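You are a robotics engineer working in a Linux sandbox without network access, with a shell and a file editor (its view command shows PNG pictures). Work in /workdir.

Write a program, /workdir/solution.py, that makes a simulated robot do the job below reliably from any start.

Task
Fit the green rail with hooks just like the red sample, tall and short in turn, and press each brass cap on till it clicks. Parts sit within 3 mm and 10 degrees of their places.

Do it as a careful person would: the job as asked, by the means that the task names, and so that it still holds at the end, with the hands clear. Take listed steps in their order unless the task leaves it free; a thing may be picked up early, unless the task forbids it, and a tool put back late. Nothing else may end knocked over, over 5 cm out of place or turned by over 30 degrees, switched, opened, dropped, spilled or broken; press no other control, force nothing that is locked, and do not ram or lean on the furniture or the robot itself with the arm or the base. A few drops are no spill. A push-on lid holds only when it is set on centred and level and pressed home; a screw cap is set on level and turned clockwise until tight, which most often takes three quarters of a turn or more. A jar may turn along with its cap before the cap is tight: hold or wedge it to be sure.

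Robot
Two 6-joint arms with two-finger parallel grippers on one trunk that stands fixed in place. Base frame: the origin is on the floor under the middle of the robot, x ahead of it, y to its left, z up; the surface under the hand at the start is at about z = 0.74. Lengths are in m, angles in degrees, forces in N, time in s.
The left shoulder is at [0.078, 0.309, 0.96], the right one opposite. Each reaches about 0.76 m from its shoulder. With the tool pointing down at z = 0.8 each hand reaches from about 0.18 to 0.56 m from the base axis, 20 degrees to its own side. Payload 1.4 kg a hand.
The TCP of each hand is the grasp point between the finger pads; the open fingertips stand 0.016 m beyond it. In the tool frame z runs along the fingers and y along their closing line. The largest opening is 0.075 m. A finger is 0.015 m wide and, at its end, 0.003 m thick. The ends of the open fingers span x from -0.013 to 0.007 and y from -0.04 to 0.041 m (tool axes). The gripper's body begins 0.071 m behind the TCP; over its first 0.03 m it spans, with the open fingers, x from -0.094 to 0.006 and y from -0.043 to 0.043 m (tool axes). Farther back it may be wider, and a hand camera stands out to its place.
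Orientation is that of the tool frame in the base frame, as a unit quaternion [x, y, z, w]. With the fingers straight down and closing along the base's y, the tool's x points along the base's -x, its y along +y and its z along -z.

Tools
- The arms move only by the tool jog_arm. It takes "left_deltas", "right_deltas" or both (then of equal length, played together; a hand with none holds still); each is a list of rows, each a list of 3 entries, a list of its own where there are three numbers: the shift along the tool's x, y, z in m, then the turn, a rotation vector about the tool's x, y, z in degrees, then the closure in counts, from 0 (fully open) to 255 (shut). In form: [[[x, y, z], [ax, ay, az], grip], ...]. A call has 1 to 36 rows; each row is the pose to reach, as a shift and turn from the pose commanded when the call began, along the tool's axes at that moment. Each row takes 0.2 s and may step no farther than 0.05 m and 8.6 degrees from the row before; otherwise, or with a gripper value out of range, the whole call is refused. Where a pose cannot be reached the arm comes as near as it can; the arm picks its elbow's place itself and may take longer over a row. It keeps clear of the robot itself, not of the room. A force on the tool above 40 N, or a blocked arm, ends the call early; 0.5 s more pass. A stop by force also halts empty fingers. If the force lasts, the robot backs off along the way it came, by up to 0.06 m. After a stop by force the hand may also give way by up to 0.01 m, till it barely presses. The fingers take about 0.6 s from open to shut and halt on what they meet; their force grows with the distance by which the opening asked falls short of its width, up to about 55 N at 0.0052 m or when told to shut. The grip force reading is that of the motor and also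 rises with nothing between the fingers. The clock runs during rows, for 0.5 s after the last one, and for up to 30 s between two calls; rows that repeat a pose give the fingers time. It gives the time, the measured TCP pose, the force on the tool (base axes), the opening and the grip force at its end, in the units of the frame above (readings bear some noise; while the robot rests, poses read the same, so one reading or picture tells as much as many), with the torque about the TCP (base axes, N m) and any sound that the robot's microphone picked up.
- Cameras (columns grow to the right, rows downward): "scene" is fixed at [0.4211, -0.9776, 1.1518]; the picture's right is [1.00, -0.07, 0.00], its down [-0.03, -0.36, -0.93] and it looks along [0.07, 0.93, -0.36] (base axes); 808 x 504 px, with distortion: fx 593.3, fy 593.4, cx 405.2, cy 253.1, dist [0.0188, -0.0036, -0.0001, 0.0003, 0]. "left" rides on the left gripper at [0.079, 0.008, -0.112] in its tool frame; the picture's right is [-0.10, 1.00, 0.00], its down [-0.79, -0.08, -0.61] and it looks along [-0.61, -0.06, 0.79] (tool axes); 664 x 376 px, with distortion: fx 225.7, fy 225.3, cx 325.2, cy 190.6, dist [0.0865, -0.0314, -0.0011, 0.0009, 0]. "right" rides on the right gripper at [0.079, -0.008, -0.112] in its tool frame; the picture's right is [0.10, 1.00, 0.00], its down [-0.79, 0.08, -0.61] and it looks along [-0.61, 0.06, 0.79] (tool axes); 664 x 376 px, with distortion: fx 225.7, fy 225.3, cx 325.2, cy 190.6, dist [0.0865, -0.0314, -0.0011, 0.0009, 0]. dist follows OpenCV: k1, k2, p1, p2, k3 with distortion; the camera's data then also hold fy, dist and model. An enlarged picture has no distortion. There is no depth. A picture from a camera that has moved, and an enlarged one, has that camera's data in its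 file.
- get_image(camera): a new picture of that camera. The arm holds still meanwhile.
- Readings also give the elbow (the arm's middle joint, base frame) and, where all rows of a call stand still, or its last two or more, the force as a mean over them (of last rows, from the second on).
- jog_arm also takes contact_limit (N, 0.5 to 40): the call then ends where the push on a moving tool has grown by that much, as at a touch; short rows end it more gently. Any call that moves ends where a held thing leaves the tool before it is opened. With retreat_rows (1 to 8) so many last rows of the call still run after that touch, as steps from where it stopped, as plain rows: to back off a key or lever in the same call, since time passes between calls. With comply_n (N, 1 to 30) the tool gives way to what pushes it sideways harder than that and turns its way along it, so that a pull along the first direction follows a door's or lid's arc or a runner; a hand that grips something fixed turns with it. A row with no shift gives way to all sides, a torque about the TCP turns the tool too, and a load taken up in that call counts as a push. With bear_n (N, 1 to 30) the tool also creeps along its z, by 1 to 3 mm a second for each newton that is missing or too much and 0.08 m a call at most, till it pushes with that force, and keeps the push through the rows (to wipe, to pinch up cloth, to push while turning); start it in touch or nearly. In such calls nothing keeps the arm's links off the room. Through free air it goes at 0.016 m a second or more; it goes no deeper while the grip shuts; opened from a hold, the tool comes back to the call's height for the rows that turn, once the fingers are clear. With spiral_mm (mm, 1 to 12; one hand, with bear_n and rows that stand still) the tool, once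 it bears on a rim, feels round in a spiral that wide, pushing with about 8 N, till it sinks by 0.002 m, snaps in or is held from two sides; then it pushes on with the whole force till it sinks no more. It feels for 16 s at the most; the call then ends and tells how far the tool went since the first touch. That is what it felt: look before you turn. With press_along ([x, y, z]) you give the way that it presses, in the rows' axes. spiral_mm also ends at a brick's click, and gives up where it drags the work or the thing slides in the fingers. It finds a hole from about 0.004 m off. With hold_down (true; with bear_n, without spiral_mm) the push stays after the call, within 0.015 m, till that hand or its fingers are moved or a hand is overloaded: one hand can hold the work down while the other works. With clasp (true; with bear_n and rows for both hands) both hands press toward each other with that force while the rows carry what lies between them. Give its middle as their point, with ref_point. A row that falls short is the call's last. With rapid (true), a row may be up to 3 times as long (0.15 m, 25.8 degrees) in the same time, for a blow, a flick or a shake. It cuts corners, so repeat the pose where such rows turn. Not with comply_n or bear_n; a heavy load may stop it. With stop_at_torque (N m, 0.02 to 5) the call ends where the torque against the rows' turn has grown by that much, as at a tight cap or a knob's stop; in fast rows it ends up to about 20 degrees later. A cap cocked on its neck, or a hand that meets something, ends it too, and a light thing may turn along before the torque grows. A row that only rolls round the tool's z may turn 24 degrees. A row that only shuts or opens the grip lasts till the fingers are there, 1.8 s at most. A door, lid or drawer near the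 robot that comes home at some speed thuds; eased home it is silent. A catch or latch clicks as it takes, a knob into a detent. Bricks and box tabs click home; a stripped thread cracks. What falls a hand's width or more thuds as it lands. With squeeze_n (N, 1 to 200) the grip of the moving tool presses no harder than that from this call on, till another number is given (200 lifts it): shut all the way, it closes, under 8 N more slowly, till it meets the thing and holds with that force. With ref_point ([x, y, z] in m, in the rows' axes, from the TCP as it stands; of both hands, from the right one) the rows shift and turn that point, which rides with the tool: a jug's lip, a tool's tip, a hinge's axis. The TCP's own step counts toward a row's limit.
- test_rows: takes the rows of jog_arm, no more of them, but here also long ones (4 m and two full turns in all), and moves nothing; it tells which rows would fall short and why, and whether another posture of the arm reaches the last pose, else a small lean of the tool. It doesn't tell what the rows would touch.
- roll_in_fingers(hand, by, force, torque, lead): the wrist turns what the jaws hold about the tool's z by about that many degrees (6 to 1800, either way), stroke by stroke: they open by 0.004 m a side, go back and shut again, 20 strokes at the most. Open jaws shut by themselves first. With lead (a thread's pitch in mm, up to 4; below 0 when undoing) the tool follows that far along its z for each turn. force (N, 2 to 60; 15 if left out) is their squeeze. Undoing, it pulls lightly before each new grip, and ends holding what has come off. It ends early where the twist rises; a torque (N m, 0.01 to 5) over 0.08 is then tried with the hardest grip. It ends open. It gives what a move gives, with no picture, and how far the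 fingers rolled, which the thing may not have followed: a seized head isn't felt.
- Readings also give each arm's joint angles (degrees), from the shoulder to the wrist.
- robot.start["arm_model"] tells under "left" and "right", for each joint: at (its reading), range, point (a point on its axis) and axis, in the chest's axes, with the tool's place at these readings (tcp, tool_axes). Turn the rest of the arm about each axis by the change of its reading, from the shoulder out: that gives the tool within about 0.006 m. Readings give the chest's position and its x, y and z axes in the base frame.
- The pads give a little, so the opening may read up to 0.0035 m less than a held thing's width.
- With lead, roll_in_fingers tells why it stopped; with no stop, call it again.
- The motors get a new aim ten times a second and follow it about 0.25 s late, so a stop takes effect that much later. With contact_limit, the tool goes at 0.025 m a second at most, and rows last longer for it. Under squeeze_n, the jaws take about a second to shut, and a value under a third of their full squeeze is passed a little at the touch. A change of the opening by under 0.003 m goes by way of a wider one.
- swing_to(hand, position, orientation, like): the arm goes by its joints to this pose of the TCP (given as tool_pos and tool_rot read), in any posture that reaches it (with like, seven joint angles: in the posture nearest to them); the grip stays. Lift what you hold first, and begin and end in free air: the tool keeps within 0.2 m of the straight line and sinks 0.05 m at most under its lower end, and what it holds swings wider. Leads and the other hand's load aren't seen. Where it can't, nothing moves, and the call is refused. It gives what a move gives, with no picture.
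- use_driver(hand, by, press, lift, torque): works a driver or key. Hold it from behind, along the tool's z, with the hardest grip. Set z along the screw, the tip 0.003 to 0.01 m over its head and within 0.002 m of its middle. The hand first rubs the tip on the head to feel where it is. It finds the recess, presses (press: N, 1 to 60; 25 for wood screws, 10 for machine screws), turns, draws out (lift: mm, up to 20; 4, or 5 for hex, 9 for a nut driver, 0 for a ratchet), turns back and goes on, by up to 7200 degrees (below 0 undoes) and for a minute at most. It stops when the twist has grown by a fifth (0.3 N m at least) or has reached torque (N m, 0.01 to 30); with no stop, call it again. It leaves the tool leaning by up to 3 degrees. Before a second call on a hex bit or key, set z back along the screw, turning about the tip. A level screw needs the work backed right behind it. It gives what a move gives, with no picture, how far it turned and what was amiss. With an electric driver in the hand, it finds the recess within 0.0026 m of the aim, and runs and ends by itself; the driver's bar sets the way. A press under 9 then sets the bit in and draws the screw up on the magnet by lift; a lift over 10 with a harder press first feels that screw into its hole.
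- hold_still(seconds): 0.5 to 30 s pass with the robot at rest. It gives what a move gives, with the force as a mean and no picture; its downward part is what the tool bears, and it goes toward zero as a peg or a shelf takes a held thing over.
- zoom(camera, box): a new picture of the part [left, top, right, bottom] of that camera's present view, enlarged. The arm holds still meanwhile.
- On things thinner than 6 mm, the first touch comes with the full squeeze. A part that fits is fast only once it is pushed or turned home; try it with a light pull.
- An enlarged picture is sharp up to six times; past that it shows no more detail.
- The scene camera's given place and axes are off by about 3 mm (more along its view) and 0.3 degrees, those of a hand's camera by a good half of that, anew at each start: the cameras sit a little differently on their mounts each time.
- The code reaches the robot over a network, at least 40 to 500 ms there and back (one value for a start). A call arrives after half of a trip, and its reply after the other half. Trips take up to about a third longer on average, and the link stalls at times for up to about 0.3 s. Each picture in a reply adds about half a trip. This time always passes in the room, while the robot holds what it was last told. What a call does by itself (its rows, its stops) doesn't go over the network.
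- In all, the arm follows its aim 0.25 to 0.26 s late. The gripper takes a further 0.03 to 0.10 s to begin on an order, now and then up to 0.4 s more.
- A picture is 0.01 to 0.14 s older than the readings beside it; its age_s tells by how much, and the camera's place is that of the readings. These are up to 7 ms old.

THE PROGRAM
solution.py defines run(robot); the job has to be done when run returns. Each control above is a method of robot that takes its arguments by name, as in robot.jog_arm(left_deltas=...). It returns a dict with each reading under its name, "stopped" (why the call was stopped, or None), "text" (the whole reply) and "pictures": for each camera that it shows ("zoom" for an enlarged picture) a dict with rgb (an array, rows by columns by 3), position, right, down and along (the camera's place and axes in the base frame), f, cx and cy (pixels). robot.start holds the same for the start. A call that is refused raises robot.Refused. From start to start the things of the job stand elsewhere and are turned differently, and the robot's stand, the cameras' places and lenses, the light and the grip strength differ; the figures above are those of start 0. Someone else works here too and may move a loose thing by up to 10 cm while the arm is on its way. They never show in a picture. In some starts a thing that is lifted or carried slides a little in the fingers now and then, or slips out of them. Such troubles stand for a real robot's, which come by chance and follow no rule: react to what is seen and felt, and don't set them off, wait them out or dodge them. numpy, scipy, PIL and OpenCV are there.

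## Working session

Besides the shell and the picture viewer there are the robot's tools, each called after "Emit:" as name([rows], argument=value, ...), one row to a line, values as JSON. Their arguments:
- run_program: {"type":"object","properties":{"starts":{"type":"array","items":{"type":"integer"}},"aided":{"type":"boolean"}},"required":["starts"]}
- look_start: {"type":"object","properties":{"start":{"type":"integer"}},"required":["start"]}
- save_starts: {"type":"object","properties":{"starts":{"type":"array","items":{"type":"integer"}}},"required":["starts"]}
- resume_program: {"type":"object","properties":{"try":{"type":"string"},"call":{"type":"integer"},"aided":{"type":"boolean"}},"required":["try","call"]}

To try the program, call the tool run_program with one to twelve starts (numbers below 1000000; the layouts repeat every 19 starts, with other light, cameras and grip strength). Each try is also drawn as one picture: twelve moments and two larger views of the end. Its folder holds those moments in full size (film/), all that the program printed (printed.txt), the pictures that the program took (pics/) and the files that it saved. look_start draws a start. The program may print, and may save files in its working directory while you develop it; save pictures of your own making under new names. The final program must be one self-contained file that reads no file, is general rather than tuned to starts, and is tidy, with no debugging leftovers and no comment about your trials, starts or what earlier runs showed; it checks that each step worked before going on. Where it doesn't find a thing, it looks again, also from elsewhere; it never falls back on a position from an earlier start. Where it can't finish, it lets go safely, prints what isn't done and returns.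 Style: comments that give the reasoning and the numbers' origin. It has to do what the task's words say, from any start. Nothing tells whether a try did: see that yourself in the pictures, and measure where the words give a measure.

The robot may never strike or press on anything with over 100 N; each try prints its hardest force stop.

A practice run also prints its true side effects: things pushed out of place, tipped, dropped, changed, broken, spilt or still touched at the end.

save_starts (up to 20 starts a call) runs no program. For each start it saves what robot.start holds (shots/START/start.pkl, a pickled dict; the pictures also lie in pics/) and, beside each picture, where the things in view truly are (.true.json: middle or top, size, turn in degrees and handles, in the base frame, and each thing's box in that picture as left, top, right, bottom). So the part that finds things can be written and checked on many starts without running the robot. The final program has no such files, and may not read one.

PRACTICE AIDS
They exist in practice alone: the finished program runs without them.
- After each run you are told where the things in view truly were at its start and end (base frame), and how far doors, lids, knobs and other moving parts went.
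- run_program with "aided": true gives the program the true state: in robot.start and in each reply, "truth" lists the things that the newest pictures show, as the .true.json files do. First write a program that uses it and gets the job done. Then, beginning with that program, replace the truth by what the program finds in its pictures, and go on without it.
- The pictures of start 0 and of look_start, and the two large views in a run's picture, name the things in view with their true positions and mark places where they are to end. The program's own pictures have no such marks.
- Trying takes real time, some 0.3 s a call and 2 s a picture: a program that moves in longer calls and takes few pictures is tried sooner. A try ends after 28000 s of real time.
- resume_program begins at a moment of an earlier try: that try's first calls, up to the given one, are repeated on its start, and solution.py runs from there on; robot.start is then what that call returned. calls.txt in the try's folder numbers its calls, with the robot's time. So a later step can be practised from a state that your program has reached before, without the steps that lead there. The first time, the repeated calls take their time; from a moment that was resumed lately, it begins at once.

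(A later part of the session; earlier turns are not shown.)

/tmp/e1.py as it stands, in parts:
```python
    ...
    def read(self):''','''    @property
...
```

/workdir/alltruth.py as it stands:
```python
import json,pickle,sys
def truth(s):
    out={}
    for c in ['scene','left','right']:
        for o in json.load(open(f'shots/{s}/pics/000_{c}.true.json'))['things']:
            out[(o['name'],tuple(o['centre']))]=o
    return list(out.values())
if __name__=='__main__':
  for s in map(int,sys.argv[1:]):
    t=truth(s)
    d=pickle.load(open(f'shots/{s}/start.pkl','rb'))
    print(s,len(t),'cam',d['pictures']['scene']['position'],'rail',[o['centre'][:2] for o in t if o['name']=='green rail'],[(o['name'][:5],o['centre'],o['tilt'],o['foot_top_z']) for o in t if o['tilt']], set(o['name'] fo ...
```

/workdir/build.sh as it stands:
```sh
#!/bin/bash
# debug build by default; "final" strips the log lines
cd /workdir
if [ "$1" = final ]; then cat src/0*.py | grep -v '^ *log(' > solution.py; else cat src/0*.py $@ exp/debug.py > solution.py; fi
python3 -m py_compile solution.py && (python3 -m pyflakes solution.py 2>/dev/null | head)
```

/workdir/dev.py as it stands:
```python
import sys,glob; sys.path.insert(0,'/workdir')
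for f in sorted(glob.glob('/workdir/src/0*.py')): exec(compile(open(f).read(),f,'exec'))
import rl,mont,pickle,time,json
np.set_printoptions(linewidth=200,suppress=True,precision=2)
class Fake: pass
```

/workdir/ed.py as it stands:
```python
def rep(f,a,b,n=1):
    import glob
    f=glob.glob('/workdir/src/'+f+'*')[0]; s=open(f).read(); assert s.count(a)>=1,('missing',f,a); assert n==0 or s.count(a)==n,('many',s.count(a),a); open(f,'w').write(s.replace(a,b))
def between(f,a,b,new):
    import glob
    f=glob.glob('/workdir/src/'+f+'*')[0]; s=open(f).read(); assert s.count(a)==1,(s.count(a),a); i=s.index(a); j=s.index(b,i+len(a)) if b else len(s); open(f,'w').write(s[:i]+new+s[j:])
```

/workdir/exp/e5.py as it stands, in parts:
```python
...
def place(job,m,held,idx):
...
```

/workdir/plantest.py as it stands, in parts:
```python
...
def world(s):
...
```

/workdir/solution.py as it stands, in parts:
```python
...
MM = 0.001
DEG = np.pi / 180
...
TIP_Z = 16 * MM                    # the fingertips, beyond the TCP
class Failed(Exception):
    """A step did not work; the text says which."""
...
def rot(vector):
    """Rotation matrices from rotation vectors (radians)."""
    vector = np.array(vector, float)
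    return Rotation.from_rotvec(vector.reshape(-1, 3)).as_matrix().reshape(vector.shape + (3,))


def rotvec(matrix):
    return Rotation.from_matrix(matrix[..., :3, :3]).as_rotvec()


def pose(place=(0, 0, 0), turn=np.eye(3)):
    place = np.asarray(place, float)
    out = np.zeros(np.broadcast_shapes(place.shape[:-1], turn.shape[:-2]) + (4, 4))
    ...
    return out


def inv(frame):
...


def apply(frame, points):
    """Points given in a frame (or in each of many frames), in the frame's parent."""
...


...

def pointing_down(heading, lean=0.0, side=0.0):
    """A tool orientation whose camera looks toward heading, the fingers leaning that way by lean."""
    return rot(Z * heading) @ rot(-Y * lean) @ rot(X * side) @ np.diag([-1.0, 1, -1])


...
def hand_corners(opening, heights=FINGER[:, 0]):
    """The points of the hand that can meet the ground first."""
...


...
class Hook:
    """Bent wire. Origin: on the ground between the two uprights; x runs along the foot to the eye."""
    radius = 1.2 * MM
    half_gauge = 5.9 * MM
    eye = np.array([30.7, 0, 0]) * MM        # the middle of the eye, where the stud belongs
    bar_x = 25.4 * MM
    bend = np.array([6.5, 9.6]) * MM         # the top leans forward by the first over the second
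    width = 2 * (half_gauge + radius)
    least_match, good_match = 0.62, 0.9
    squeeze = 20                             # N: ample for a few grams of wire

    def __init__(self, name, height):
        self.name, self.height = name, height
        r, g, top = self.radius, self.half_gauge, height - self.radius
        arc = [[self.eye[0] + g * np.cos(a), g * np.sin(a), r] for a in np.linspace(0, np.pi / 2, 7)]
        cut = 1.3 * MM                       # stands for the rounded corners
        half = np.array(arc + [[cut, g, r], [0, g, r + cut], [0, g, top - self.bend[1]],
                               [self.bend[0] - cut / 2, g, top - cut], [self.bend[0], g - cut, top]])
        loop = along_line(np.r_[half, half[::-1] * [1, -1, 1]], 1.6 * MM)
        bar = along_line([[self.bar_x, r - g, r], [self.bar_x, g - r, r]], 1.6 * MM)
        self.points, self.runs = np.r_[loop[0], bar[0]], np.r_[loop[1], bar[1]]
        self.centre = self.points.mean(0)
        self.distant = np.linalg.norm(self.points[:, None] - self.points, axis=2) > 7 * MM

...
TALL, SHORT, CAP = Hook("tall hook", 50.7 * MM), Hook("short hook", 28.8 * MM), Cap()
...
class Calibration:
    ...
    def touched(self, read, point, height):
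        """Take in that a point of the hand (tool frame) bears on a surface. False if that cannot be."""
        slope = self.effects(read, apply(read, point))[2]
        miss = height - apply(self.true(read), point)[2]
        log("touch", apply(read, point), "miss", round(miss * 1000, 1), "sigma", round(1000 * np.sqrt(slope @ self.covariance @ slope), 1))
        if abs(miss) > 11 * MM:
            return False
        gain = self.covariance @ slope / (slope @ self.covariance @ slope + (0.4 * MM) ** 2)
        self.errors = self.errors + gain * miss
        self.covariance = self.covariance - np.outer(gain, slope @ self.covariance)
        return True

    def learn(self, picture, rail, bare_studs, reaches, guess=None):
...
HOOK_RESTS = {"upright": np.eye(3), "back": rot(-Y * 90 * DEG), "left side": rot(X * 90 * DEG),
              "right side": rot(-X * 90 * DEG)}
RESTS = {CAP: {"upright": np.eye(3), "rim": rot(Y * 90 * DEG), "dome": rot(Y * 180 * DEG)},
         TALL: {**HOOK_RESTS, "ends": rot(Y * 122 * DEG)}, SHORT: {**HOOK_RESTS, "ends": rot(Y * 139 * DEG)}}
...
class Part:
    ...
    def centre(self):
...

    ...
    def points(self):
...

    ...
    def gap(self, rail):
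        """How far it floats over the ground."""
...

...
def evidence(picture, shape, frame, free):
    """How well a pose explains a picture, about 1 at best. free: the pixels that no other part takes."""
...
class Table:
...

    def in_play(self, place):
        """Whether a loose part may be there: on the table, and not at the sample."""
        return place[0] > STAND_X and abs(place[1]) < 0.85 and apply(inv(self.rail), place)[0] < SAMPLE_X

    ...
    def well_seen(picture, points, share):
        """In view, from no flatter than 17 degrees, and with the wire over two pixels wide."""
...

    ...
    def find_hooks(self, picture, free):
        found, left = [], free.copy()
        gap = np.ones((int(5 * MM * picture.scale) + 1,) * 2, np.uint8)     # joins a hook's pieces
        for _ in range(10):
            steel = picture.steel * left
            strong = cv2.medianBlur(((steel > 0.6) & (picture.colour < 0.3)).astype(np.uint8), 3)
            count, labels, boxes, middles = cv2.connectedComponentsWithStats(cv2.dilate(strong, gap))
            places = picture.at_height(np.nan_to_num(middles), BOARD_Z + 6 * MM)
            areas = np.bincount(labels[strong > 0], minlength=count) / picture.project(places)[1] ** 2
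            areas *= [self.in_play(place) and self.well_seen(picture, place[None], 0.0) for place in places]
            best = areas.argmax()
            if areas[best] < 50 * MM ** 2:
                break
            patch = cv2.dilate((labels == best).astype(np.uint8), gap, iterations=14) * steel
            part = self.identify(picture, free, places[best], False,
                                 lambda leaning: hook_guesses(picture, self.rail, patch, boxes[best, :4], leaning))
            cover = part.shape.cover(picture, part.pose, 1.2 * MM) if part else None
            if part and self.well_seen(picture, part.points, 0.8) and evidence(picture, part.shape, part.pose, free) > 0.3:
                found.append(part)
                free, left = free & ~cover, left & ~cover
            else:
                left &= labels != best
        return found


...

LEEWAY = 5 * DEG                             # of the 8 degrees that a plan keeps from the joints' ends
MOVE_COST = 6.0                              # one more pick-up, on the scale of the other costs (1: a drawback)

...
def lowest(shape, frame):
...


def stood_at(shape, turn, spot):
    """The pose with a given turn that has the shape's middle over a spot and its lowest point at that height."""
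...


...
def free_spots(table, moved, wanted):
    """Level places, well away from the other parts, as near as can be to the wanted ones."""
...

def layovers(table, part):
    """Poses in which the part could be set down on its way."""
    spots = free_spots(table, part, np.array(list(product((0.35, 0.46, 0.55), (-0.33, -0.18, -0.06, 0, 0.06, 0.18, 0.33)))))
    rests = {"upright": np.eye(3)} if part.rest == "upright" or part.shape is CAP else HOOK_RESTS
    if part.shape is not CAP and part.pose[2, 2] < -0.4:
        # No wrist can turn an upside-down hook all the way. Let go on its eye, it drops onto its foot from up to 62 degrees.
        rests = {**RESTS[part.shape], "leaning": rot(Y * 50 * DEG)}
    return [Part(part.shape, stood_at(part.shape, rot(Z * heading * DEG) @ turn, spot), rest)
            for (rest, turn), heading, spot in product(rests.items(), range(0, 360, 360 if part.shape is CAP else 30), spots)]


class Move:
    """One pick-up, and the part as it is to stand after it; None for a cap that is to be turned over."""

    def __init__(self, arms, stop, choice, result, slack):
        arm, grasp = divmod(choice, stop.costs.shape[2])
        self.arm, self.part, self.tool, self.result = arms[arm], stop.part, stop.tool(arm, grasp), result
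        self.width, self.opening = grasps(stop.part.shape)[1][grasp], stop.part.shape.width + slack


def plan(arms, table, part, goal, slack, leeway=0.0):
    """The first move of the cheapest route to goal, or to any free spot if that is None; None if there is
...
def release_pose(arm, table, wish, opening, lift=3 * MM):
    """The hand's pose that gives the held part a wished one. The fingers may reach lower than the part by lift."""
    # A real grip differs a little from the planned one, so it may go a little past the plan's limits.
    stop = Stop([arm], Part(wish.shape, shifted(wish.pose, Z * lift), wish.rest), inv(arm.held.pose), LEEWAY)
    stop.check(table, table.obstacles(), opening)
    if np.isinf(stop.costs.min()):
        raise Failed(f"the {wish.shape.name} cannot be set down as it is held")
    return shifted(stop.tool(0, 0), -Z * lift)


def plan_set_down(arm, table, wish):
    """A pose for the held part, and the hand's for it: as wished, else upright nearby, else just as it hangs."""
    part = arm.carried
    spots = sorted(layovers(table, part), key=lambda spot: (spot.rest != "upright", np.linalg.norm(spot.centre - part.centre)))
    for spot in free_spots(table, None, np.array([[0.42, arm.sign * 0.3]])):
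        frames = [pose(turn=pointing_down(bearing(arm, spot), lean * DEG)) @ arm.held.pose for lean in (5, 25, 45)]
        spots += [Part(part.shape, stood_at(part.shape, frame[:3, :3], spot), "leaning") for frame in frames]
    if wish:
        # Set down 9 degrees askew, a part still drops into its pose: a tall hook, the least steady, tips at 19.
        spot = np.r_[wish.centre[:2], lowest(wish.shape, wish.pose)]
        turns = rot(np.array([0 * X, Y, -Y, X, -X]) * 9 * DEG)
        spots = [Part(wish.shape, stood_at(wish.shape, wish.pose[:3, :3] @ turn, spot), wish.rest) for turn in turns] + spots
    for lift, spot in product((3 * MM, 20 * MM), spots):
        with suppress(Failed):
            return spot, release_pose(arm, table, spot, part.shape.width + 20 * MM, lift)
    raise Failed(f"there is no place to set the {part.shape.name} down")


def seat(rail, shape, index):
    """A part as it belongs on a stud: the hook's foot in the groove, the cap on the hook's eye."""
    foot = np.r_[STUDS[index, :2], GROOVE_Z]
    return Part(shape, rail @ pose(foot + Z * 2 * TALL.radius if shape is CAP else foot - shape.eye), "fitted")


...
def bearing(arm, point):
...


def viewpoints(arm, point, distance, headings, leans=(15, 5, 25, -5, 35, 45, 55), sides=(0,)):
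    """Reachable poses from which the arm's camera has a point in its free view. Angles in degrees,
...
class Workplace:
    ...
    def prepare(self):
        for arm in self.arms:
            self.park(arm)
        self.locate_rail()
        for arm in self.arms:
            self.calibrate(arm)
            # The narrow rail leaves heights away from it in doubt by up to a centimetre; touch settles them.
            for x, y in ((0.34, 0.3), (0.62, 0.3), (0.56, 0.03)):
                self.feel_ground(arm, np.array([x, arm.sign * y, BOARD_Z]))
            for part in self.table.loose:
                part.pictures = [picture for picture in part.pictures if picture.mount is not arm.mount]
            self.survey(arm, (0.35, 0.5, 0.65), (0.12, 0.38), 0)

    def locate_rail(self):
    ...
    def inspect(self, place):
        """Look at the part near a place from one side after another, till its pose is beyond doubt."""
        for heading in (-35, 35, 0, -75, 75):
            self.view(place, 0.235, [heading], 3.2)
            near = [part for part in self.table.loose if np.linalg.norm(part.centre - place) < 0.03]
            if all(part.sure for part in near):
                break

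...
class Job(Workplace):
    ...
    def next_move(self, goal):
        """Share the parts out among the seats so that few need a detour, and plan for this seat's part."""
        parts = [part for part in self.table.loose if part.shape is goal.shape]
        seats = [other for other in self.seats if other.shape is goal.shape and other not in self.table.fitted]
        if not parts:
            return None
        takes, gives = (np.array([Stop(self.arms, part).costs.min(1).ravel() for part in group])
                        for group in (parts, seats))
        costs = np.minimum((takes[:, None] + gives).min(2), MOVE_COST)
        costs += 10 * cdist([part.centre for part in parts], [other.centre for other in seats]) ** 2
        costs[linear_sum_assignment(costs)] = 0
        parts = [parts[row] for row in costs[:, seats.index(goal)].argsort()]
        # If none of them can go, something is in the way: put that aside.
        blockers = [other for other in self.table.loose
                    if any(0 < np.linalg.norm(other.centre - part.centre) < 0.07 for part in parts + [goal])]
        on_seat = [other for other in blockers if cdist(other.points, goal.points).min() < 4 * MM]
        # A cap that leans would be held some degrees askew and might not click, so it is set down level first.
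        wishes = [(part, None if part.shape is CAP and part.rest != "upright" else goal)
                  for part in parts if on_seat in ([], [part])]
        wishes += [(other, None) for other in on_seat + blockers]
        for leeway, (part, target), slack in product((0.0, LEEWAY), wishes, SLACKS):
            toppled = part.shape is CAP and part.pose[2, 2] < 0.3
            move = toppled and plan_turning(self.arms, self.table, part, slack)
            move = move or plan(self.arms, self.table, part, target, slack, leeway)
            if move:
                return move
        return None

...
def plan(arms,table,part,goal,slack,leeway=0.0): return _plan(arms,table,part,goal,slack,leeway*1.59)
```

```bash
cd /workdir && PYTHONPATH=. python3 - <<'E'
from ed import *
rep('06','''LEEWAY = 5 * DEG                             # of the 8 degrees that a plan keeps from the joints' ends
''','''# A plan keeps 8 degrees from the joints' ends. Of these, a real grip may use up the first, a last resort the second.
LEEWAY, STRETCH = 5 * DEG, 7.5 * DEG
''')
rep('06','''    # A real grip differs a little from the planned one, so it may go a little past the plan's limits.
''','')
rep('08','product((0.0, LEEWAY), wishes','product((0.0, STRETCH), wishes')
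E
./build.sh final; wc solution.py; python3 -m pyflakes --version; awk 'length>120 {print FILENAME":"FNR": "$0}' src/0*.py | grep -v ": *log(" | sed 's/src\///'; grep -n -i "log(\|truth\|debug\|trial\|start [0-9]\|open(" solution.py | grep -v "np.log"
python3 - <<'E'
import ast,re
s=open('/workdir/solution.py').read(); t=ast.parse(s); names=set()
for n in ast.walk(t):
    if isinstance(n,(ast.FunctionDef,ast.ClassDef)): names.add(n.name)
    if isinstance(n,ast.Name) and isinstance(n.ctx,ast.Store): names.add(n.id)
    if isinstance(n,ast.Attribute) and isinstance(n.ctx,ast.Store): names.add(n.attr)
    if isinstance(n,ast.alias): names.add(n.asname or n.name)
print('once',[n for n in names if len(re.findall(r'\b'+re.escape(n)+r'\b',s))<2])
for f in ast.walk(t):
    if isinstance(f,ast.FunctionDef):
        st={n.id for n in ast.walk(f) if isinstance(n,ast.Name) and isinstance(n.ctx,ast.Store)}|{a.arg for a in f.args.args}
        ld={n.id for n in ast.walk(f) if isinstance(n,ast.Name) and isinstance(n.ctx,ast.Load)}
        if st-ld-{'_','self'}: print(f.name,st-ld-{'_','self'})
E
```

```text
  1965  13403 104348 solution.py
02_picture.py:97:         self.read = self.mount = None                        # for a hand's camera: the motors' pose, and its own on the hand
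04_arm.py:240:         return apply(tool, np.vstack([hand_corners(self.opening)] + ([self.held.points] if self.held else [])))[:, 2].min()
05_finding.py:159:         doubt = max(abs(part.gap(rail)) - 4 * MM, 0) / (40 * MM) + {"upright": 0, "leaning": 0.07, "rim": 0.1}.get(rest, 0.03)
05_finding.py:264:             part = self.identify(picture, free, place, True, lambda leaning: cap_guesses(picture, self.rail, pixel, leaning))
05_finding.py:288:             if part and self.well_seen(picture, part.points, 0.8) and evidence(picture, part.shape, part.pose, free) > 0.3:
06_planning.py:31:         length = ((depth > 1.5 * MM) & (points[..., 2] > TIP_Z - 30 * MM) & (points[..., 0] > -12 * MM)).sum(1) * 1.6 * MM
06_planning.py:158:     spots = free_spots(table, part, np.array(list(product((0.35, 0.46, 0.55), (-0.33, -0.18, -0.06, 0, 0.06, 0.18, 0.33)))))
06_planning.py:161:         # No wrist can turn an upside-down hook all the way. Let go on its eye, it drops onto its foot from up to 62 degrees.
06_planning.py:164:             for (rest, turn), heading, spot in product(rests.items(), range(0, 360, 360 if part.shape is CAP else 30), spots)]
06_planning.py:248:     spots = sorted(layovers(table, part), key=lambda spot: (spot.rest != "upright", np.linalg.norm(spot.centre - part.centre)))
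06_planning.py:256:         spots = [Part(wish.shape, stood_at(wish.shape, wish.pose[:3, :3] @ turn, spot), wish.rest) for turn in turns] + spots
07_job.py:85:         tools = viewpoints(arm, middle, 0.36, [(rotvec(self.rail)[2] - bearing(arm, middle)) / DEG, 0], (15, 25, 35, 45))
07_job.py:178:         looks += [(np.array([x, y, BOARD_Z]), -30) for y in np.arange(-0.7, 0.71, 0.2) for x in (0.27, 0.42, 0.57, 0.72, 0.8)]
07_job.py:184:                 doubtful = [now for now in self.table.loose if np.linalg.norm(now.centre - part.centre) < 0.02 and not now.sure]
191:RAIL_COLOUR = (0.38, -0.35)        # log(G/R) and log(B/G) of the rail's paint under an average cast
993:            # So few turns in space lie some 15 degrees apart, so each of the best climbs on by small trials.
once []
python3.13: No module named pyflakes
```

```bash
cd /workdir && PYTHONPATH=. python3 - <<'E'
from ed import *
rep('02',"# for a hand's camera: the motors' pose, and its own on the hand","# the hand's pose as read, and the camera's on the hand")
rep('04','''        return apply(tool, np.vstack([hand_corners(self.opening)] + ([self.held.points] if self.held else [])))[:, 2].min()
''','''        points = np.vstack([hand_corners(self.opening)] + ([self.held.points] if self.held else []))
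        return apply(tool, points)[:, 2].min()
''')
rep('04','''bears on a surface. False if that cannot be."""''','''bears on a surface of a known height."""''')
rep('04','''        if abs(miss) > 11 * MM:
            return False
''','''        if abs(miss) > 11 * MM:              # four times the doubt that the views leave: it has met something else
            return
''')
rep('04','''np.outer(gain, slope @ self.covariance)
        return True
''','''np.outer(gain, slope @ self.covariance)
''')
rep('05','''        doubt = max(abs(part.gap(rail)) - 4 * MM, 0) / (40 * MM) + {"upright": 0, "leaning": 0.07, "rim": 0.1}.get(rest, 0.03)
''','''        doubt = max(abs(part.gap(rail)) - 4 * MM, 0) / (40 * MM)
        doubt += {"upright": 0, "leaning": 0.07, "rim": 0.1}.get(rest, 0.03)
''')
rep('05','''place, True, lambda leaning: cap_guesses''','''place, True,
                                 lambda leaning: cap_guesses''')
rep('05','''            cover = part.shape.cover(picture, part.pose, 1.2 * MM) if part else None
            if part and self.well_seen(picture, part.points, 0.8) and evidence(picture, part.shape, part.pose, free) > 0.3:
                found.append(part)
''','''            if (part and self.well_seen(picture, part.points, 0.8)
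                    and evidence(picture, part.shape, part.pose, free) > 0.3):
                found.append(part)
                cover = part.shape.cover(picture, part.pose, 1.2 * MM)
''')
rep('05','climbs on by small trials.','climbs on by random steps.')
rep('06','''        length = ((depth > 1.5 * MM) & (points[..., 2] > TIP_Z - 30 * MM) & (points[..., 0] > -12 * MM)).sum(1) * 1.6 * MM
''','''        on_pads = (depth > 1.5 * MM) & (points[..., 2] > TIP_Z - 30 * MM) & (points[..., 0] > -12 * MM)
        length = on_pads.sum(1) * shape.spacing
''')
rep('03','''    width = 2 * (half_gauge + radius)
''','''    width = 2 * (half_gauge + radius)
    spacing = 1.6 * MM                       # of the points that stand for the wire: less than its thickness
''')
rep('03','[1, -1, 1]], 1.6 * MM)','[1, -1, 1]], self.spacing)')
rep('03','g - r, r]], 1.6 * MM)','g - r, r]], self.spacing)')
between('06','def layovers(table, part):','class Move:','''def layovers(table, part):
    """Poses in which the part could be set down on its way; most lie near y = 0, where both arms reach."""
    wanted = np.array(list(product((0.35, 0.46, 0.55), (-0.33, -0.18, -0.06, 0, 0.06, 0.18, 0.33))))
    rests = {"upright": np.eye(3)} if part.rest == "upright" or part.shape is CAP else HOOK_RESTS
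    if part.shape is not CAP and part.pose[2, 2] < -0.4:
        # The wrist cannot right an upside-down hook. Let go on its eye at under 62 degrees, it tips onto its foot.
        rests = {**RESTS[part.shape], "leaning": rot(Y * 50 * DEG)}
    headings = [0] if part.shape is CAP else range(0, 360, 30)
    return [Part(part.shape, stood_at(part.shape, rot(Z * heading * DEG) @ turn, spot), rest)
            for (rest, turn), heading, spot in product(rests.items(), headings, free_spots(table, part, wanted))]


''')
between('06','def plan_set_down(arm, table, wish):','def seat(','''def plan_set_down(arm, table, wish):
    """A pose for the held part, and the hand's for it: as wished, else upright nearby, else just as it hangs."""
    part, options = arm.carried, []
    if wish:
        # Set down 9 degrees askew, a part still drops into its pose: a tall hook, the least steady, tips at 19.
        spot = np.r_[wish.centre[:2], lowest(wish.shape, wish.pose)]
        turns = wish.pose[:3, :3] @ rot(np.array([0 * X, Y, -Y, X, -X]) * 9 * DEG)
        options += [Part(wish.shape, stood_at(wish.shape, turn, spot), wish.rest) for turn in turns]
    options += sorted(layovers(table, part),
                      key=lambda option: (option.rest != "upright", np.linalg.norm(option.centre - part.centre)))
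    spot = free_spots(table, None, np.array([[0.42, arm.sign * 0.3]]))[0]
    turns = [pointing_down(bearing(arm, spot), lean * DEG) @ arm.held.pose[:3, :3] for lean in (5, 25, 45)]
    options += [Part(part.shape, stood_at(part.shape, turn, spot), "leaning") for turn in turns]
    for lift, option in product((3 * MM, 20 * MM), options):
        with suppress(Failed):
            return option, release_pose(arm, table, option, part.shape.width + 20 * MM, lift)
    raise Failed(f"there is no place to set the {part.shape.name} down")


''')
rep('07','''        tools = viewpoints(arm, middle, 0.36, [(rotvec(self.rail)[2] - bearing(arm, middle)) / DEG, 0], (15, 25, 35, 45))
''','''        square_on = (rotvec(self.rail)[2] - bearing(arm, middle)) / DEG
        tools = viewpoints(arm, middle, 0.36, [square_on, 0], (15, 25, 35, 45))
''')
rep('07','''-30) for y in np.arange(-0.7''','''-30)
                  for y in np.arange(-0.7''')
rep('07','''                doubtful = [now for now in self.table.loose if np.linalg.norm(now.centre - part.centre) < 0.02 and not now.sure]
''','''                # Each look renews the list, so a part is known by its place.
                doubtful = any(not now.sure for now in self.table.loose if np.linalg.norm(now.centre - part.centre) < 0.02)
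''')
rep('07','''                doubtful = any(not now.sure for now in self.table.loose if np.linalg.norm(now.centre - part.centre) < 0.02)
''','''                doubtful = not all(now.sure for now in self.table.near(part.centre, 0.02))
''')
rep('07','''            near = [part for part in self.table.loose if np.linalg.norm(part.centre - place) < 0.03]
            if all(part.sure for part in near):
''','''            if all(part.sure for part in self.table.near(place, 0.03)):
''')
rep('08','''        for part in self.table.loose:
            if np.linalg.norm(part.centre - place) < 0.07:
                part.sure, part.pictures = False, []
''','''        for part in self.table.near(place, 0.07):
            part.sure, part.pictures = False, []
''')
rep('05','''    def in_play(self, place):''','''    def near(self, place, distance):
        return [part for part in self.loose if np.linalg.norm(part.centre - place) < distance]

    def in_play(self, place):''')
rep('01','def pointing_down(heading, lean=0.0, side=0.0):','def pointing_down(heading, lean=0.0):')
rep('01',' @ rot(X * side) @ np.diag',' @ np.diag')
E
grep -n "pointing_down(" src/0*.py | cut -c1-170; ./build.sh final; awk 'length>120' solution.py; export OMP_NUM_THREADS=1; cat > t3.py <<'E'
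exec(open('/workdir/plantest.py').read().split("if __name__")[0])
arms,tb=world(14)
for p in list(tb.loose)[:7]:
    m=plan(arms,tb,p,None,13*MM); tb.loose.remove(p); m.arm.held=Part(p.shape,inv(m.tool)@p.pose,'held')
    print(p.shape.name,p.rest,[(o.rest,(o.centre*1000).round()) for o in (plan_set_down(m.arm,tb,w)[0] for w in (m.result,None))]); tb.loose.append(p)
print(len(tb.near(p.centre,.07)))
E
python3 t3.py; cp solution.py final_a.py
```

```text
src/01_basics.py:113:def pointing_down(heading, lean=0.0):
src/06_planning.py:225:    turns = np.array([pointing_down(heading + half, lean * DEG) for half in (0, np.pi) for lean in (12, 18)])
src/06_planning.py:258:    turns = [pointing_down(bearing(arm, spot), lean * DEG) @ arm.held.pose[:3, :3] for lean in (5, 25, 45)]
src/07_job.py:15:                      @ pointing_down(heading * DEG) for heading, lean, side in product(headings, leans, sides)])
src/07_job.py:44:        arm.travel(pose(place, pointing_down(heading)))
src/07_job.py:124:                 for turn in (pointing_down(bearing(arm, spot), lean * DEG) for lean in (10, 20, 30, 40))]
tall hook upright [('upright', array([350.,   0., 756.])), ('upright', array([350., 330., 756.]))]
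short hook upright [('upright', array([ 350., -330.,  748.])), ('upright', array([350., -60., 748.]))]
tall hook right side [('right side', array([ 350., -330.,  747.])), ('right side', array([350., -60., 747.]))]
short hook upright [('upright', array([350., -60., 748.])), ('upright', array([350., 330., 748.]))]
tall hook upright [('upright', array([340., 190., 756.])), ('upright', array([350., 330., 756.]))]
cap upright [('upright', array([340., 190., 747.])), ('upright', array([350., -60., 747.]))]
cap upright [('upright', array([340., 190., 747.])), ('upright', array([350., 330., 747.]))]
1
```

Emit:
run_program(starts=[1000,1001,1002,1003,1004,1005,1006,1007,1008,1009])

```text
start 1000: the program ran to its end; ended at 1182 s after 667 calls; force stops 0; side effects: none; picture: runs/027_start1000/film.png
truly, at the start (base frame, m): tall wire hook middle [0.554, 0.342, 0.777], turned 45.0 degrees; short wire hook middle [0.413, -0.294, 0.766], turned -138.0 degrees; tall wire hook middle [0.364, -0.175, 0.765], turned 84.0 degrees; short wire hook middle [0.527, 0.3, 0.766], turned 89.0 degrees; tall wire hook middle [0.349, 0.22, 0.76], turned -111.0 degrees; brass dome cap middle [0.641, 0.102, 0.759], turned 30.0 degrees; brass dome cap middle [0.355, -0.243, 0.747], turned -7.0 degrees; brass dome cap middle [0.541, -0.366, 0.759], turned -136.0 degrees; brass dome cap middle [0.638, -0.121, 0.759], turned -10.0 degrees; brass dome cap middle [0.559, 0.011, 0.759], turned 50.0 degrees; green rail middle [0.453, -0.05, 0.763], turned -90.0 degrees; hook rail job board middle [0.671, -0.05, 0.786], turned -90.0 degrees
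truly, at the end (base frame, m): tall wire hook middle [0.455, 0.118, 0.789], turned -89.0 degrees; short wire hook middle [0.454, -0.135, 0.778], turned -89.0 degrees; tall wire hook middle [0.454, -0.218, 0.789], turned -89.0 degrees; short wire hook middle [0.456, 0.033, 0.778], turned -89.0 degrees; tall wire hook middle [0.455, -0.05, 0.789], turned -91.0 degrees; brass dome cap middle [0.468, 0.118, 0.774], turned 45.0 degrees; brass dome cap middle [0.468, -0.134, 0.774], turned 13.0 degrees; brass dome cap middle [0.468, -0.218, 0.774], turned -135.0 degrees; brass dome cap middle [0.468, -0.05, 0.774], turned -30.0 degrees; brass dome cap middle [0.468, 0.034, 0.774], turned 66.0 degrees

start 1001: the program ran to its end; ended at 1461 s after 726 calls; force stops 0; side effects: none; picture: runs/027_start1001/film.png
truly, at the start (base frame, m): tall wire hook middle [0.636, 0.097, 0.777], turned -124.0 degrees; short wire hook middle [0.388, -0.144, 0.754], turned -2.0 degrees; tall wire hook middle [0.524, -0.101, 0.777], turned -26.0 degrees; short wire hook middle [0.514, 0.199, 0.766], turned 101.0 degrees; tall wire hook middle [0.458, 0.098, 0.777], turned 162.0 degrees; brass dome cap middle [0.375, 0.014, 0.747], turned -170.0 degrees; brass dome cap middle [0.455, 0.232, 0.759], turned -129.0 degrees; brass dome cap middle [0.377, 0.162, 0.747], turned 14.0 degrees; brass dome cap middle [0.371, -0.305, 0.747], turned -49.0 degrees; brass dome cap middle [0.554, -0.215, 0.759], turned -129.0 degrees; green rail middle [0.453, -0.15, 0.763], turned -90.0 degrees
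truly, at the end (base frame, m): tall wire hook middle [0.455, -0.151, 0.789], turned -91.0 degrees; short wire hook middle [0.456, -0.235, 0.778], turned -90.0 degrees; tall wire hook middle [0.456, -0.319, 0.789], turned -90.0 degrees; short wire hook middle [0.456, -0.067, 0.778], turned -91.0 degrees; tall wire hook middle [0.456, 0.017, 0.789], turned -90.0 degrees; brass dome cap middle [0.468, -0.235, 0.774], turned 90.0 degrees; brass dome cap middle [0.468, 0.017, 0.774], turned 179.0 degrees; brass dome cap middle [0.468, -0.151, 0.774], turned -136.0 degrees; brass dome cap middle [0.468, -0.067, 0.774], turned -51.0 degrees; brass dome cap middle [0.468, -0.319, 0.774], turned -132.0 degrees; green rail middle [0.454, -0.151, 0.763], turned -90.0 degrees
Trying again: the tall hook has slid in the fingers.

start 1002: the program ran to its end; ended at 1140 s after 674 calls; force stops 0; side effects: none; picture: runs/027_start1002/film.png
truly, at the start (base frame, m): tall wire hook middle [0.455, 0.416, 0.777], turned 159.0 degrees; short wire hook middle [0.605, -0.186, 0.766], turned 155.0 degrees; tall wire hook middle [0.356, -0.228, 0.747], turned -150.0 degrees; short wire hook middle [0.538, 0.409, 0.766], turned 39.0 degrees; tall wire hook middle [0.552, 0.097, 0.777], turned -98.0 degrees; brass dome cap middle [0.625, -0.044, 0.759], turned 93.0 degrees; brass dome cap middle [0.61, 0.217, 0.759], turned 144.0 degrees; brass dome cap middle [0.387, 0.127, 0.747], turned -29.0 degrees; brass dome cap middle [0.457, -0.286, 0.759], turned 66.0 degrees; brass dome cap middle [0.461, -0.229, 0.759], turned 87.0 degrees; green rail middle [0.453, 0.05, 0.763], turned -90.0 degrees
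truly, at the end (base frame, m): tall wire hook middle [0.455, 0.217, 0.789], turned -90.0 degrees; short wire hook middle [0.455, -0.034, 0.778], turned -90.0 degrees; tall wire hook middle [0.454, -0.118, 0.789], turned -90.0 degrees; short wire hook middle [0.456, 0.134, 0.778], turned -89.0 degrees; tall wire hook middle [0.456, 0.049, 0.789], turned -90.0 degrees; brass dome cap middle [0.468, 0.218, 0.774], turned 109.0 degrees; brass dome cap middle [0.467, 0.05, 0.774], turned 154.0 degrees; brass dome cap middle [0.467, 0.134, 0.774], turned -29.0 degrees; brass dome cap middle [0.467, -0.118, 0.774], turned 75.0 degrees; brass dome cap middle [0.467, -0.034, 0.774], turned 56.0 degrees
Trying again: the cap has been moved.

start 1003: the program ran to its end; ended at 1371 s after 737 calls; force stops 0; side effects: none; picture: runs/027_start1003/film.png
truly, at the start (base frame, m): tall wire hook middle [0.546, 0.09, 0.777], turned -150.0 degrees; short wire hook middle [0.441, -0.286, 0.766], turned -4.0 degrees; tall wire hook middle [0.618, -0.283, 0.777], turned 14.0 degrees; short wire hook middle [0.474, 0.269, 0.766], turned 58.0 degrees; tall wire hook middle [0.59, 0.247, 0.777], turned 151.0 degrees; brass dome cap middle [0.588, -0.179, 0.759], turned 116.0 degrees; brass dome cap middle [0.39, -0.019, 0.752], turned -29.0 degrees; brass dome cap middle [0.61, 0.022, 0.759], turned -19.0 degrees; brass dome cap middle [0.374, -0.298, 0.747], turned 102.0 degrees; brass dome cap middle [0.363, 0.08, 0.747], turned -165.0 degrees
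truly, at the end (base frame, m): tall wire hook middle [0.456, -0.05, 0.789], turned -91.0 degrees; short wire hook middle [0.455, -0.134, 0.778], turned -90.0 degrees; tall wire hook middle [0.455, -0.217, 0.789], turned -90.0 degrees; short wire hook middle [0.456, 0.034, 0.778], turned -90.0 degrees; tall wire hook middle [0.454, 0.118, 0.789], turned -90.0 degrees; brass dome cap middle [0.468, -0.218, 0.774], turned 115.0 degrees; brass dome cap middle [0.468, -0.134, 0.774], turned 38.0 degrees; brass dome cap middle [0.468, 0.034, 0.774], turned 2.0 degrees; brass dome cap middle [0.468, -0.05, 0.774], turned 136.0 degrees; brass dome cap middle [0.467, 0.118, 0.774], turned -94.0 degrees
Trying again: the short hook has slid in the fingers.
Trying again: stopped in row 1 (left hand): the held thing left the tool; the commanded pose is now the measured one.
Trying again: a part has slipped out of the fingers.
Trying again: stopped in row 1 (left hand): the held thing left the tool; the commanded pose is now the measured one.

start 1004: the program ran to its end; ended at 1174 s after 660 calls; force stops 0; side effects: none; picture: runs/027_start1004/film.png
truly, at the start (base frame, m): tall wire hook middle [0.523, 0.158, 0.777], turned 174.0 degrees; short wire hook middle [0.486, -0.353, 0.766], turned 130.0 degrees; tall wire hook middle [0.541, -0.04, 0.777], turned 34.0 degrees; short wire hook middle [0.628, 0.164, 0.766], turned 44.0 degrees; tall wire hook middle [0.571, 0.083, 0.777], turned -16.0 degrees; brass dome cap middle [0.459, 0.205, 0.759], turned -83.0 degrees; brass dome cap middle [0.376, 0.242, 0.747], turned -85.0 degrees; brass dome cap middle [0.378, 0.166, 0.747], turned -53.0 degrees; brass dome cap middle [0.372, -0.298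, 0.747], turned -13.0 degrees; brass dome cap middle [0.572, -0.193, 0.759], turned -57.0 degrees; green rail middle [0.453, -0.05, 0.763], turned -90.0 degrees
truly, at the end (base frame, m): tall wire hook middle [0.455, 0.117, 0.789], turned -90.0 degrees; short wire hook middle [0.454, -0.135, 0.778], turned -90.0 degrees; tall wire hook middle [0.454, -0.218, 0.789], turned -90.0 degrees; short wire hook middle [0.455, 0.033, 0.778], turned -90.0 degrees; tall wire hook middle [0.455, -0.051, 0.789], turned -90.0 degrees; brass dome cap middle [0.467, 0.034, 0.774], turned -114.0 degrees; brass dome cap middle [0.467, 0.118, 0.774], turned -132.0 degrees; brass dome cap middle [0.467, -0.05, 0.774], turned -52.0 degrees; brass dome cap middle [0.467, -0.134, 0.774], turned 135.0 degrees; brass dome cap middle [0.467, -0.218, 0.774], turned -59.0 degrees

start 1005: the program ran to its end; ended at 1117 s after 643 calls; force stops 0; side effects: none; picture: runs/027_start1005/film.png
truly, at the start (base frame, m): tall wire hook middle [0.537, 0.164, 0.777], turned -23.0 degrees; short wire hook middle [0.687, -0.125, 0.766], turned -7.0 degrees; tall wire hook middle [0.467, -0.416, 0.777], turned -173.0 degrees; short wire hook middle [0.574, 0.012, 0.766], turned 41.0 degrees; tall wire hook middle [0.493, 0.231, 0.777], turned 75.0 degrees; brass dome cap middle [0.426, 0.01, 0.747], turned -139.0 degrees; brass dome cap middle [0.643, -0.254, 0.759], turned 103.0 degrees; brass dome cap middle [0.647, 0.018, 0.759], turned 29.0 degrees; brass dome cap middle [0.438, -0.229, 0.747], turned -9.0 degrees; brass dome cap middle [0.576, -0.388, 0.759], turned 70.0 degrees; green rail middle [0.503, -0.15, 0.763], turned -90.0 degrees
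truly, at the end (base frame, m): tall wire hook middle [0.506, 0.017, 0.789], turned -90.0 degrees; short wire hook middle [0.506, -0.233, 0.778], turned -90.0 degrees; tall wire hook middle [0.505, -0.319, 0.789], turned -90.0 degrees; short wire hook middle [0.506, -0.067, 0.778], turned -90.0 degrees; tall wire hook middle [0.506, -0.15, 0.789], turned -90.0 degrees; brass dome cap middle [0.518, -0.066, 0.774], turned -138.0 degrees; brass dome cap middle [0.518, -0.234, 0.774], turned 102.0 degrees; brass dome cap middle [0.518, 0.018, 0.774], turned 62.0 degrees; brass dome cap middle [0.518, -0.15, 0.774], turned -9.0 degrees; brass dome cap middle [0.518, -0.318, 0.774], turned 81.0 degrees; green rail middle [0.504, -0.15, 0.763], turned -90.0 degrees

start 1006: the program ran to its end; ended at 2413 s after 1061 calls; force stops 0; side effects: none; picture: runs/027_start1006/film.png
truly, at the start (base frame, m): tall wire hook middle [0.357, 0.29, 0.747], turned -70.0 degrees; short wire hook middle [0.394, -0.362, 0.766], turned 92.0 degrees; tall wire hook middle [0.369, -0.32, 0.757], turned 177.0 degrees; short wire hook middle [0.575, 0.31, 0.766], turned 38.0 degrees; tall wire hook middle [0.566, 0.04, 0.777], turned -131.0 degrees; brass dome cap middle [0.566, -0.135, 0.759], turned 175.0 degrees; brass dome cap middle [0.47, 0.3, 0.759], turned 149.0 degrees; brass dome cap middle [0.516, -0.344, 0.759], turned -168.0 degrees; brass dome cap middle [0.646, -0.154, 0.759], turned -177.0 degrees; brass dome cap middle [0.355, -0.299, 0.747], turned -42.0 degrees; green rail middle [0.453, -0.05, 0.763], turned -90.0 degrees
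truly, at the end (base frame, m): tall wire hook middle [0.456, -0.05, 0.789], turned -90.0 degrees; short wire hook middle [0.395, -0.362, 0.766], turned 92.0 degrees; tall wire hook middle [0.456, -0.134, 0.789], turned -89.0 degrees; short wire hook middle [0.455, 0.034, 0.778], turned -90.0 degrees; tall wire hook middle [0.456, -0.217, 0.789], turned -90.0 degrees; brass dome cap middle [0.468, -0.05, 0.774], turned 143.0 degrees; brass dome cap middle [0.47, 0.3, 0.759], turned 149.0 degrees; brass dome cap middle [0.468, -0.218, 0.774], turned -166.0 degrees; brass dome cap middle [0.468, 0.034, 0.774], turned -178.0 degrees; brass dome cap middle [0.468, -0.134, 0.774], turned -101.0 degrees
Not done: the tall hook on stud 5 from the right.
Not done: the cap on stud 5 from the right.

start 1007: the program ran to its end; ended at 1164 s after 586 calls; force stops 0; side effects: none; picture: runs/027_start1007/film.png
truly, at the start (base frame, m): tall wire hook middle [0.348, -0.156, 0.765], turned 30.0 degrees; short wire hook middle [0.594, -0.3, 0.766], turned 76.0 degrees; tall wire hook middle [0.511, -0.355, 0.777], turned -32.0 degrees; short wire hook middle [0.617, -0.124, 0.766], turned -176.0 degrees; tall wire hook middle [0.522, 0.206, 0.777], turned -43.0 degrees; brass dome cap middle [0.372, -0.026, 0.747], turned -95.0 degrees; brass dome cap middle [0.455, 0.208, 0.759], turned -177.0 degrees; brass dome cap middle [0.625, 0.141, 0.759], turned -8.0 degrees; brass dome cap middle [0.509, -0.051, 0.759], turned -120.0 degrees; brass dome cap middle [0.519, -0.497, 0.759], turned 110.0 degrees; green rail middle [0.453, -0.15, 0.763], turned -90.0 degrees; hook rail job board middle [0.671, -0.15, 0.786], turned -90.0 degrees
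truly, at the end (base frame, m): tall wire hook middle [0.454, -0.151, 0.789], turned -90.0 degrees; short wire hook middle [0.454, -0.234, 0.778], turned -90.0 degrees; tall wire hook middle [0.456, -0.318, 0.789], turned -91.0 degrees; short wire hook middle [0.455, -0.067, 0.778], turned -90.0 degrees; tall wire hook middle [0.455, 0.017, 0.789], turned -90.0 degrees; brass dome cap middle [0.467, -0.15, 0.774], turned -45.0 degrees; brass dome cap middle [0.467, 0.018, 0.774], turned 133.0 degrees; brass dome cap middle [0.467, -0.066, 0.774], turned 1.0 degrees; brass dome cap middle [0.467, -0.234, 0.774], turned -121.0 degrees; brass dome cap middle [0.467, -0.318, 0.774], turned 110.0 degrees; green rail middle [0.453, -0.15, 0.763], turned -90.0 degrees

start 1008: the program ran to its end; ended at 1247 s after 703 calls; force stops 0; side effects: none; picture: runs/027_start1008/film.png
truly, at the start (base frame, m): tall wire hook middle [0.633, 0.075, 0.777], turned 15.0 degrees; short wire hook middle [0.377, -0.144, 0.754], turned 48.0 degrees; tall wire hook middle [0.368, -0.204, 0.765], turned 58.0 degrees; short wire hook middle [0.56, 0.098, 0.766], turned 135.0 degrees; tall wire hook middle [0.465, 0.351, 0.777], turned 6.0 degrees; brass dome cap middle [0.58, -0.103, 0.759], turned 150.0 degrees; brass dome cap middle [0.407, 0.299, 0.759], turned 86.0 degrees; brass dome cap middle [0.527, 0.018, 0.759], turned 106.0 degrees; brass dome cap middle [0.59, -0.355, 0.759], turned -170.0 degrees; brass dome cap middle [0.372, -0.301, 0.747], turned 155.0 degrees; green rail middle [0.453, -0.05, 0.763], turned -90.0 degrees
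truly, at the end (base frame, m): tall wire hook middle [0.455, -0.051, 0.789], turned -90.0 degrees; short wire hook middle [0.456, -0.134, 0.778], turned -91.0 degrees; tall wire hook middle [0.456, -0.218, 0.789], turned -89.0 degrees; short wire hook middle [0.455, 0.033, 0.778], turned -89.0 degrees; tall wire hook middle [0.455, 0.118, 0.789], turned -90.0 degrees; brass dome cap middle [0.467, -0.05, 0.774], turned 119.0 degrees; brass dome cap middle [0.467, 0.118, 0.774], turned 126.0 degrees; brass dome cap middle [0.467, 0.034, 0.774], turned 125.0 degrees; brass dome cap middle [0.468, -0.218, 0.774], turned -168.0 degrees; brass dome cap middle [0.468, -0.134, 0.774], turned 155.0 degrees
Trying again: the short hook has slid in the fingers.
Trying again: stopped in row 9 (right hand): the held thing left the tool; the commanded pose is now the measured one.
Trying again: the cap has been moved.

start 1009: the program ran to its end; ended at 1034 s after 586 calls; force stops 0; side effects: none; picture: runs/027_start1009/film.png
truly, at the start (base frame, m): tall wire hook middle [0.427, -0.162, 0.765], turned -71.0 degrees; short wire hook middle [0.499, -0.419, 0.766], turned -12.0 degrees; tall wire hook middle [0.466, -0.356, 0.777], turned 165.0 degrees; short wire hook middle [0.689, 0.144, 0.766], turned -143.0 degrees; tall wire hook middle [0.569, 0.3, 0.777], turned -112.0 degrees; brass dome cap middle [0.673, -0.197, 0.759], turned -104.0 degrees; brass dome cap middle [0.692, -0.24, 0.759], turned -89.0 degrees; brass dome cap middle [0.426, -0.043, 0.747], turned 114.0 degrees; brass dome cap middle [0.62, -0.303, 0.759], turned -1.0 degrees; brass dome cap middle [0.548, -0.423, 0.759], turned -76.0 degrees; green rail middle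 [0.503, -0.1, 0.763], turned -90.0 degrees
truly, at the end (base frame, m): tall wire hook middle [0.504, -0.099, 0.789], turned -91.0 degrees; short wire hook middle [0.505, -0.184, 0.778], turned -90.0 degrees; tall wire hook middle [0.504, -0.267, 0.789], turned -91.0 degrees; short wire hook middle [0.504, -0.016, 0.778], turned -89.0 degrees; tall wire hook middle [0.505, 0.069, 0.789], turned -90.0 degrees; brass dome cap middle [0.518, -0.016, 0.774], turned -102.0 degrees; brass dome cap middle [0.518, -0.1, 0.774], turned -13.0 degrees; brass dome cap middle [0.518, 0.068, 0.774], turned 113.0 degrees; brass dome cap middle [0.518, -0.184, 0.774], turned -2.0 degrees; brass dome cap middle [0.518, -0.268, 0.774], turned -76.0 degrees
```

```bash
cd /workdir && ls && cmp solution.py final_a.py && wc -l src/* solution.py && cat build.sh && ls runs | tail -15 && ls runs/027_start1006 && cat runs/027_start1006/printed.txt | head -30
```

```text
__pycache__
alltruth.py
ang.py
build.sh
bundle.py
dev.py
e.py
ed.py
exp
final_a.py
mkres.py
mont.py
pics
plantest.py
reach.py
regress.py
rl.py
runs
shots
show.py
solution.py
solution_dbg_010.py
src
start0
summ.sh
t1.py
t2.py
t3.py
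t4.py
truthlib.py
   136 src/01_basics.py
   241 src/02_picture.py
   165 src/03_shapes.py
   349 src/04_arm.py
   301 src/05_finding.py
   271 src/06_planning.py
   194 src/07_job.py
   332 src/08_handling.py
  1976 solution.py
  3965 total
#!/bin/bash
# debug build by default; "final" strips the log lines
cd /workdir
if [ "$1" = final ]; then cat src/0*.py | grep -v '^ *log(' > solution.py; else cat src/0*.py $@ exp/debug.py > solution.py; fi
python3 -m py_compile solution.py && (python3 -m pyflakes solution.py 2>/dev/null | head)
024_start47
024_start48
024_start49
025_start26
026_start26
027_start1000
027_start1001
027_start1002
027_start1003
027_start1004
027_start1005
027_start1006
027_start1007
027_start1008
027_start1009
calls.txt
film
film.png
pics
printed.txt
solution.py
Not done: the tall hook on stud 5 from the right.
Not done: the cap on stud 5 from the right.
```

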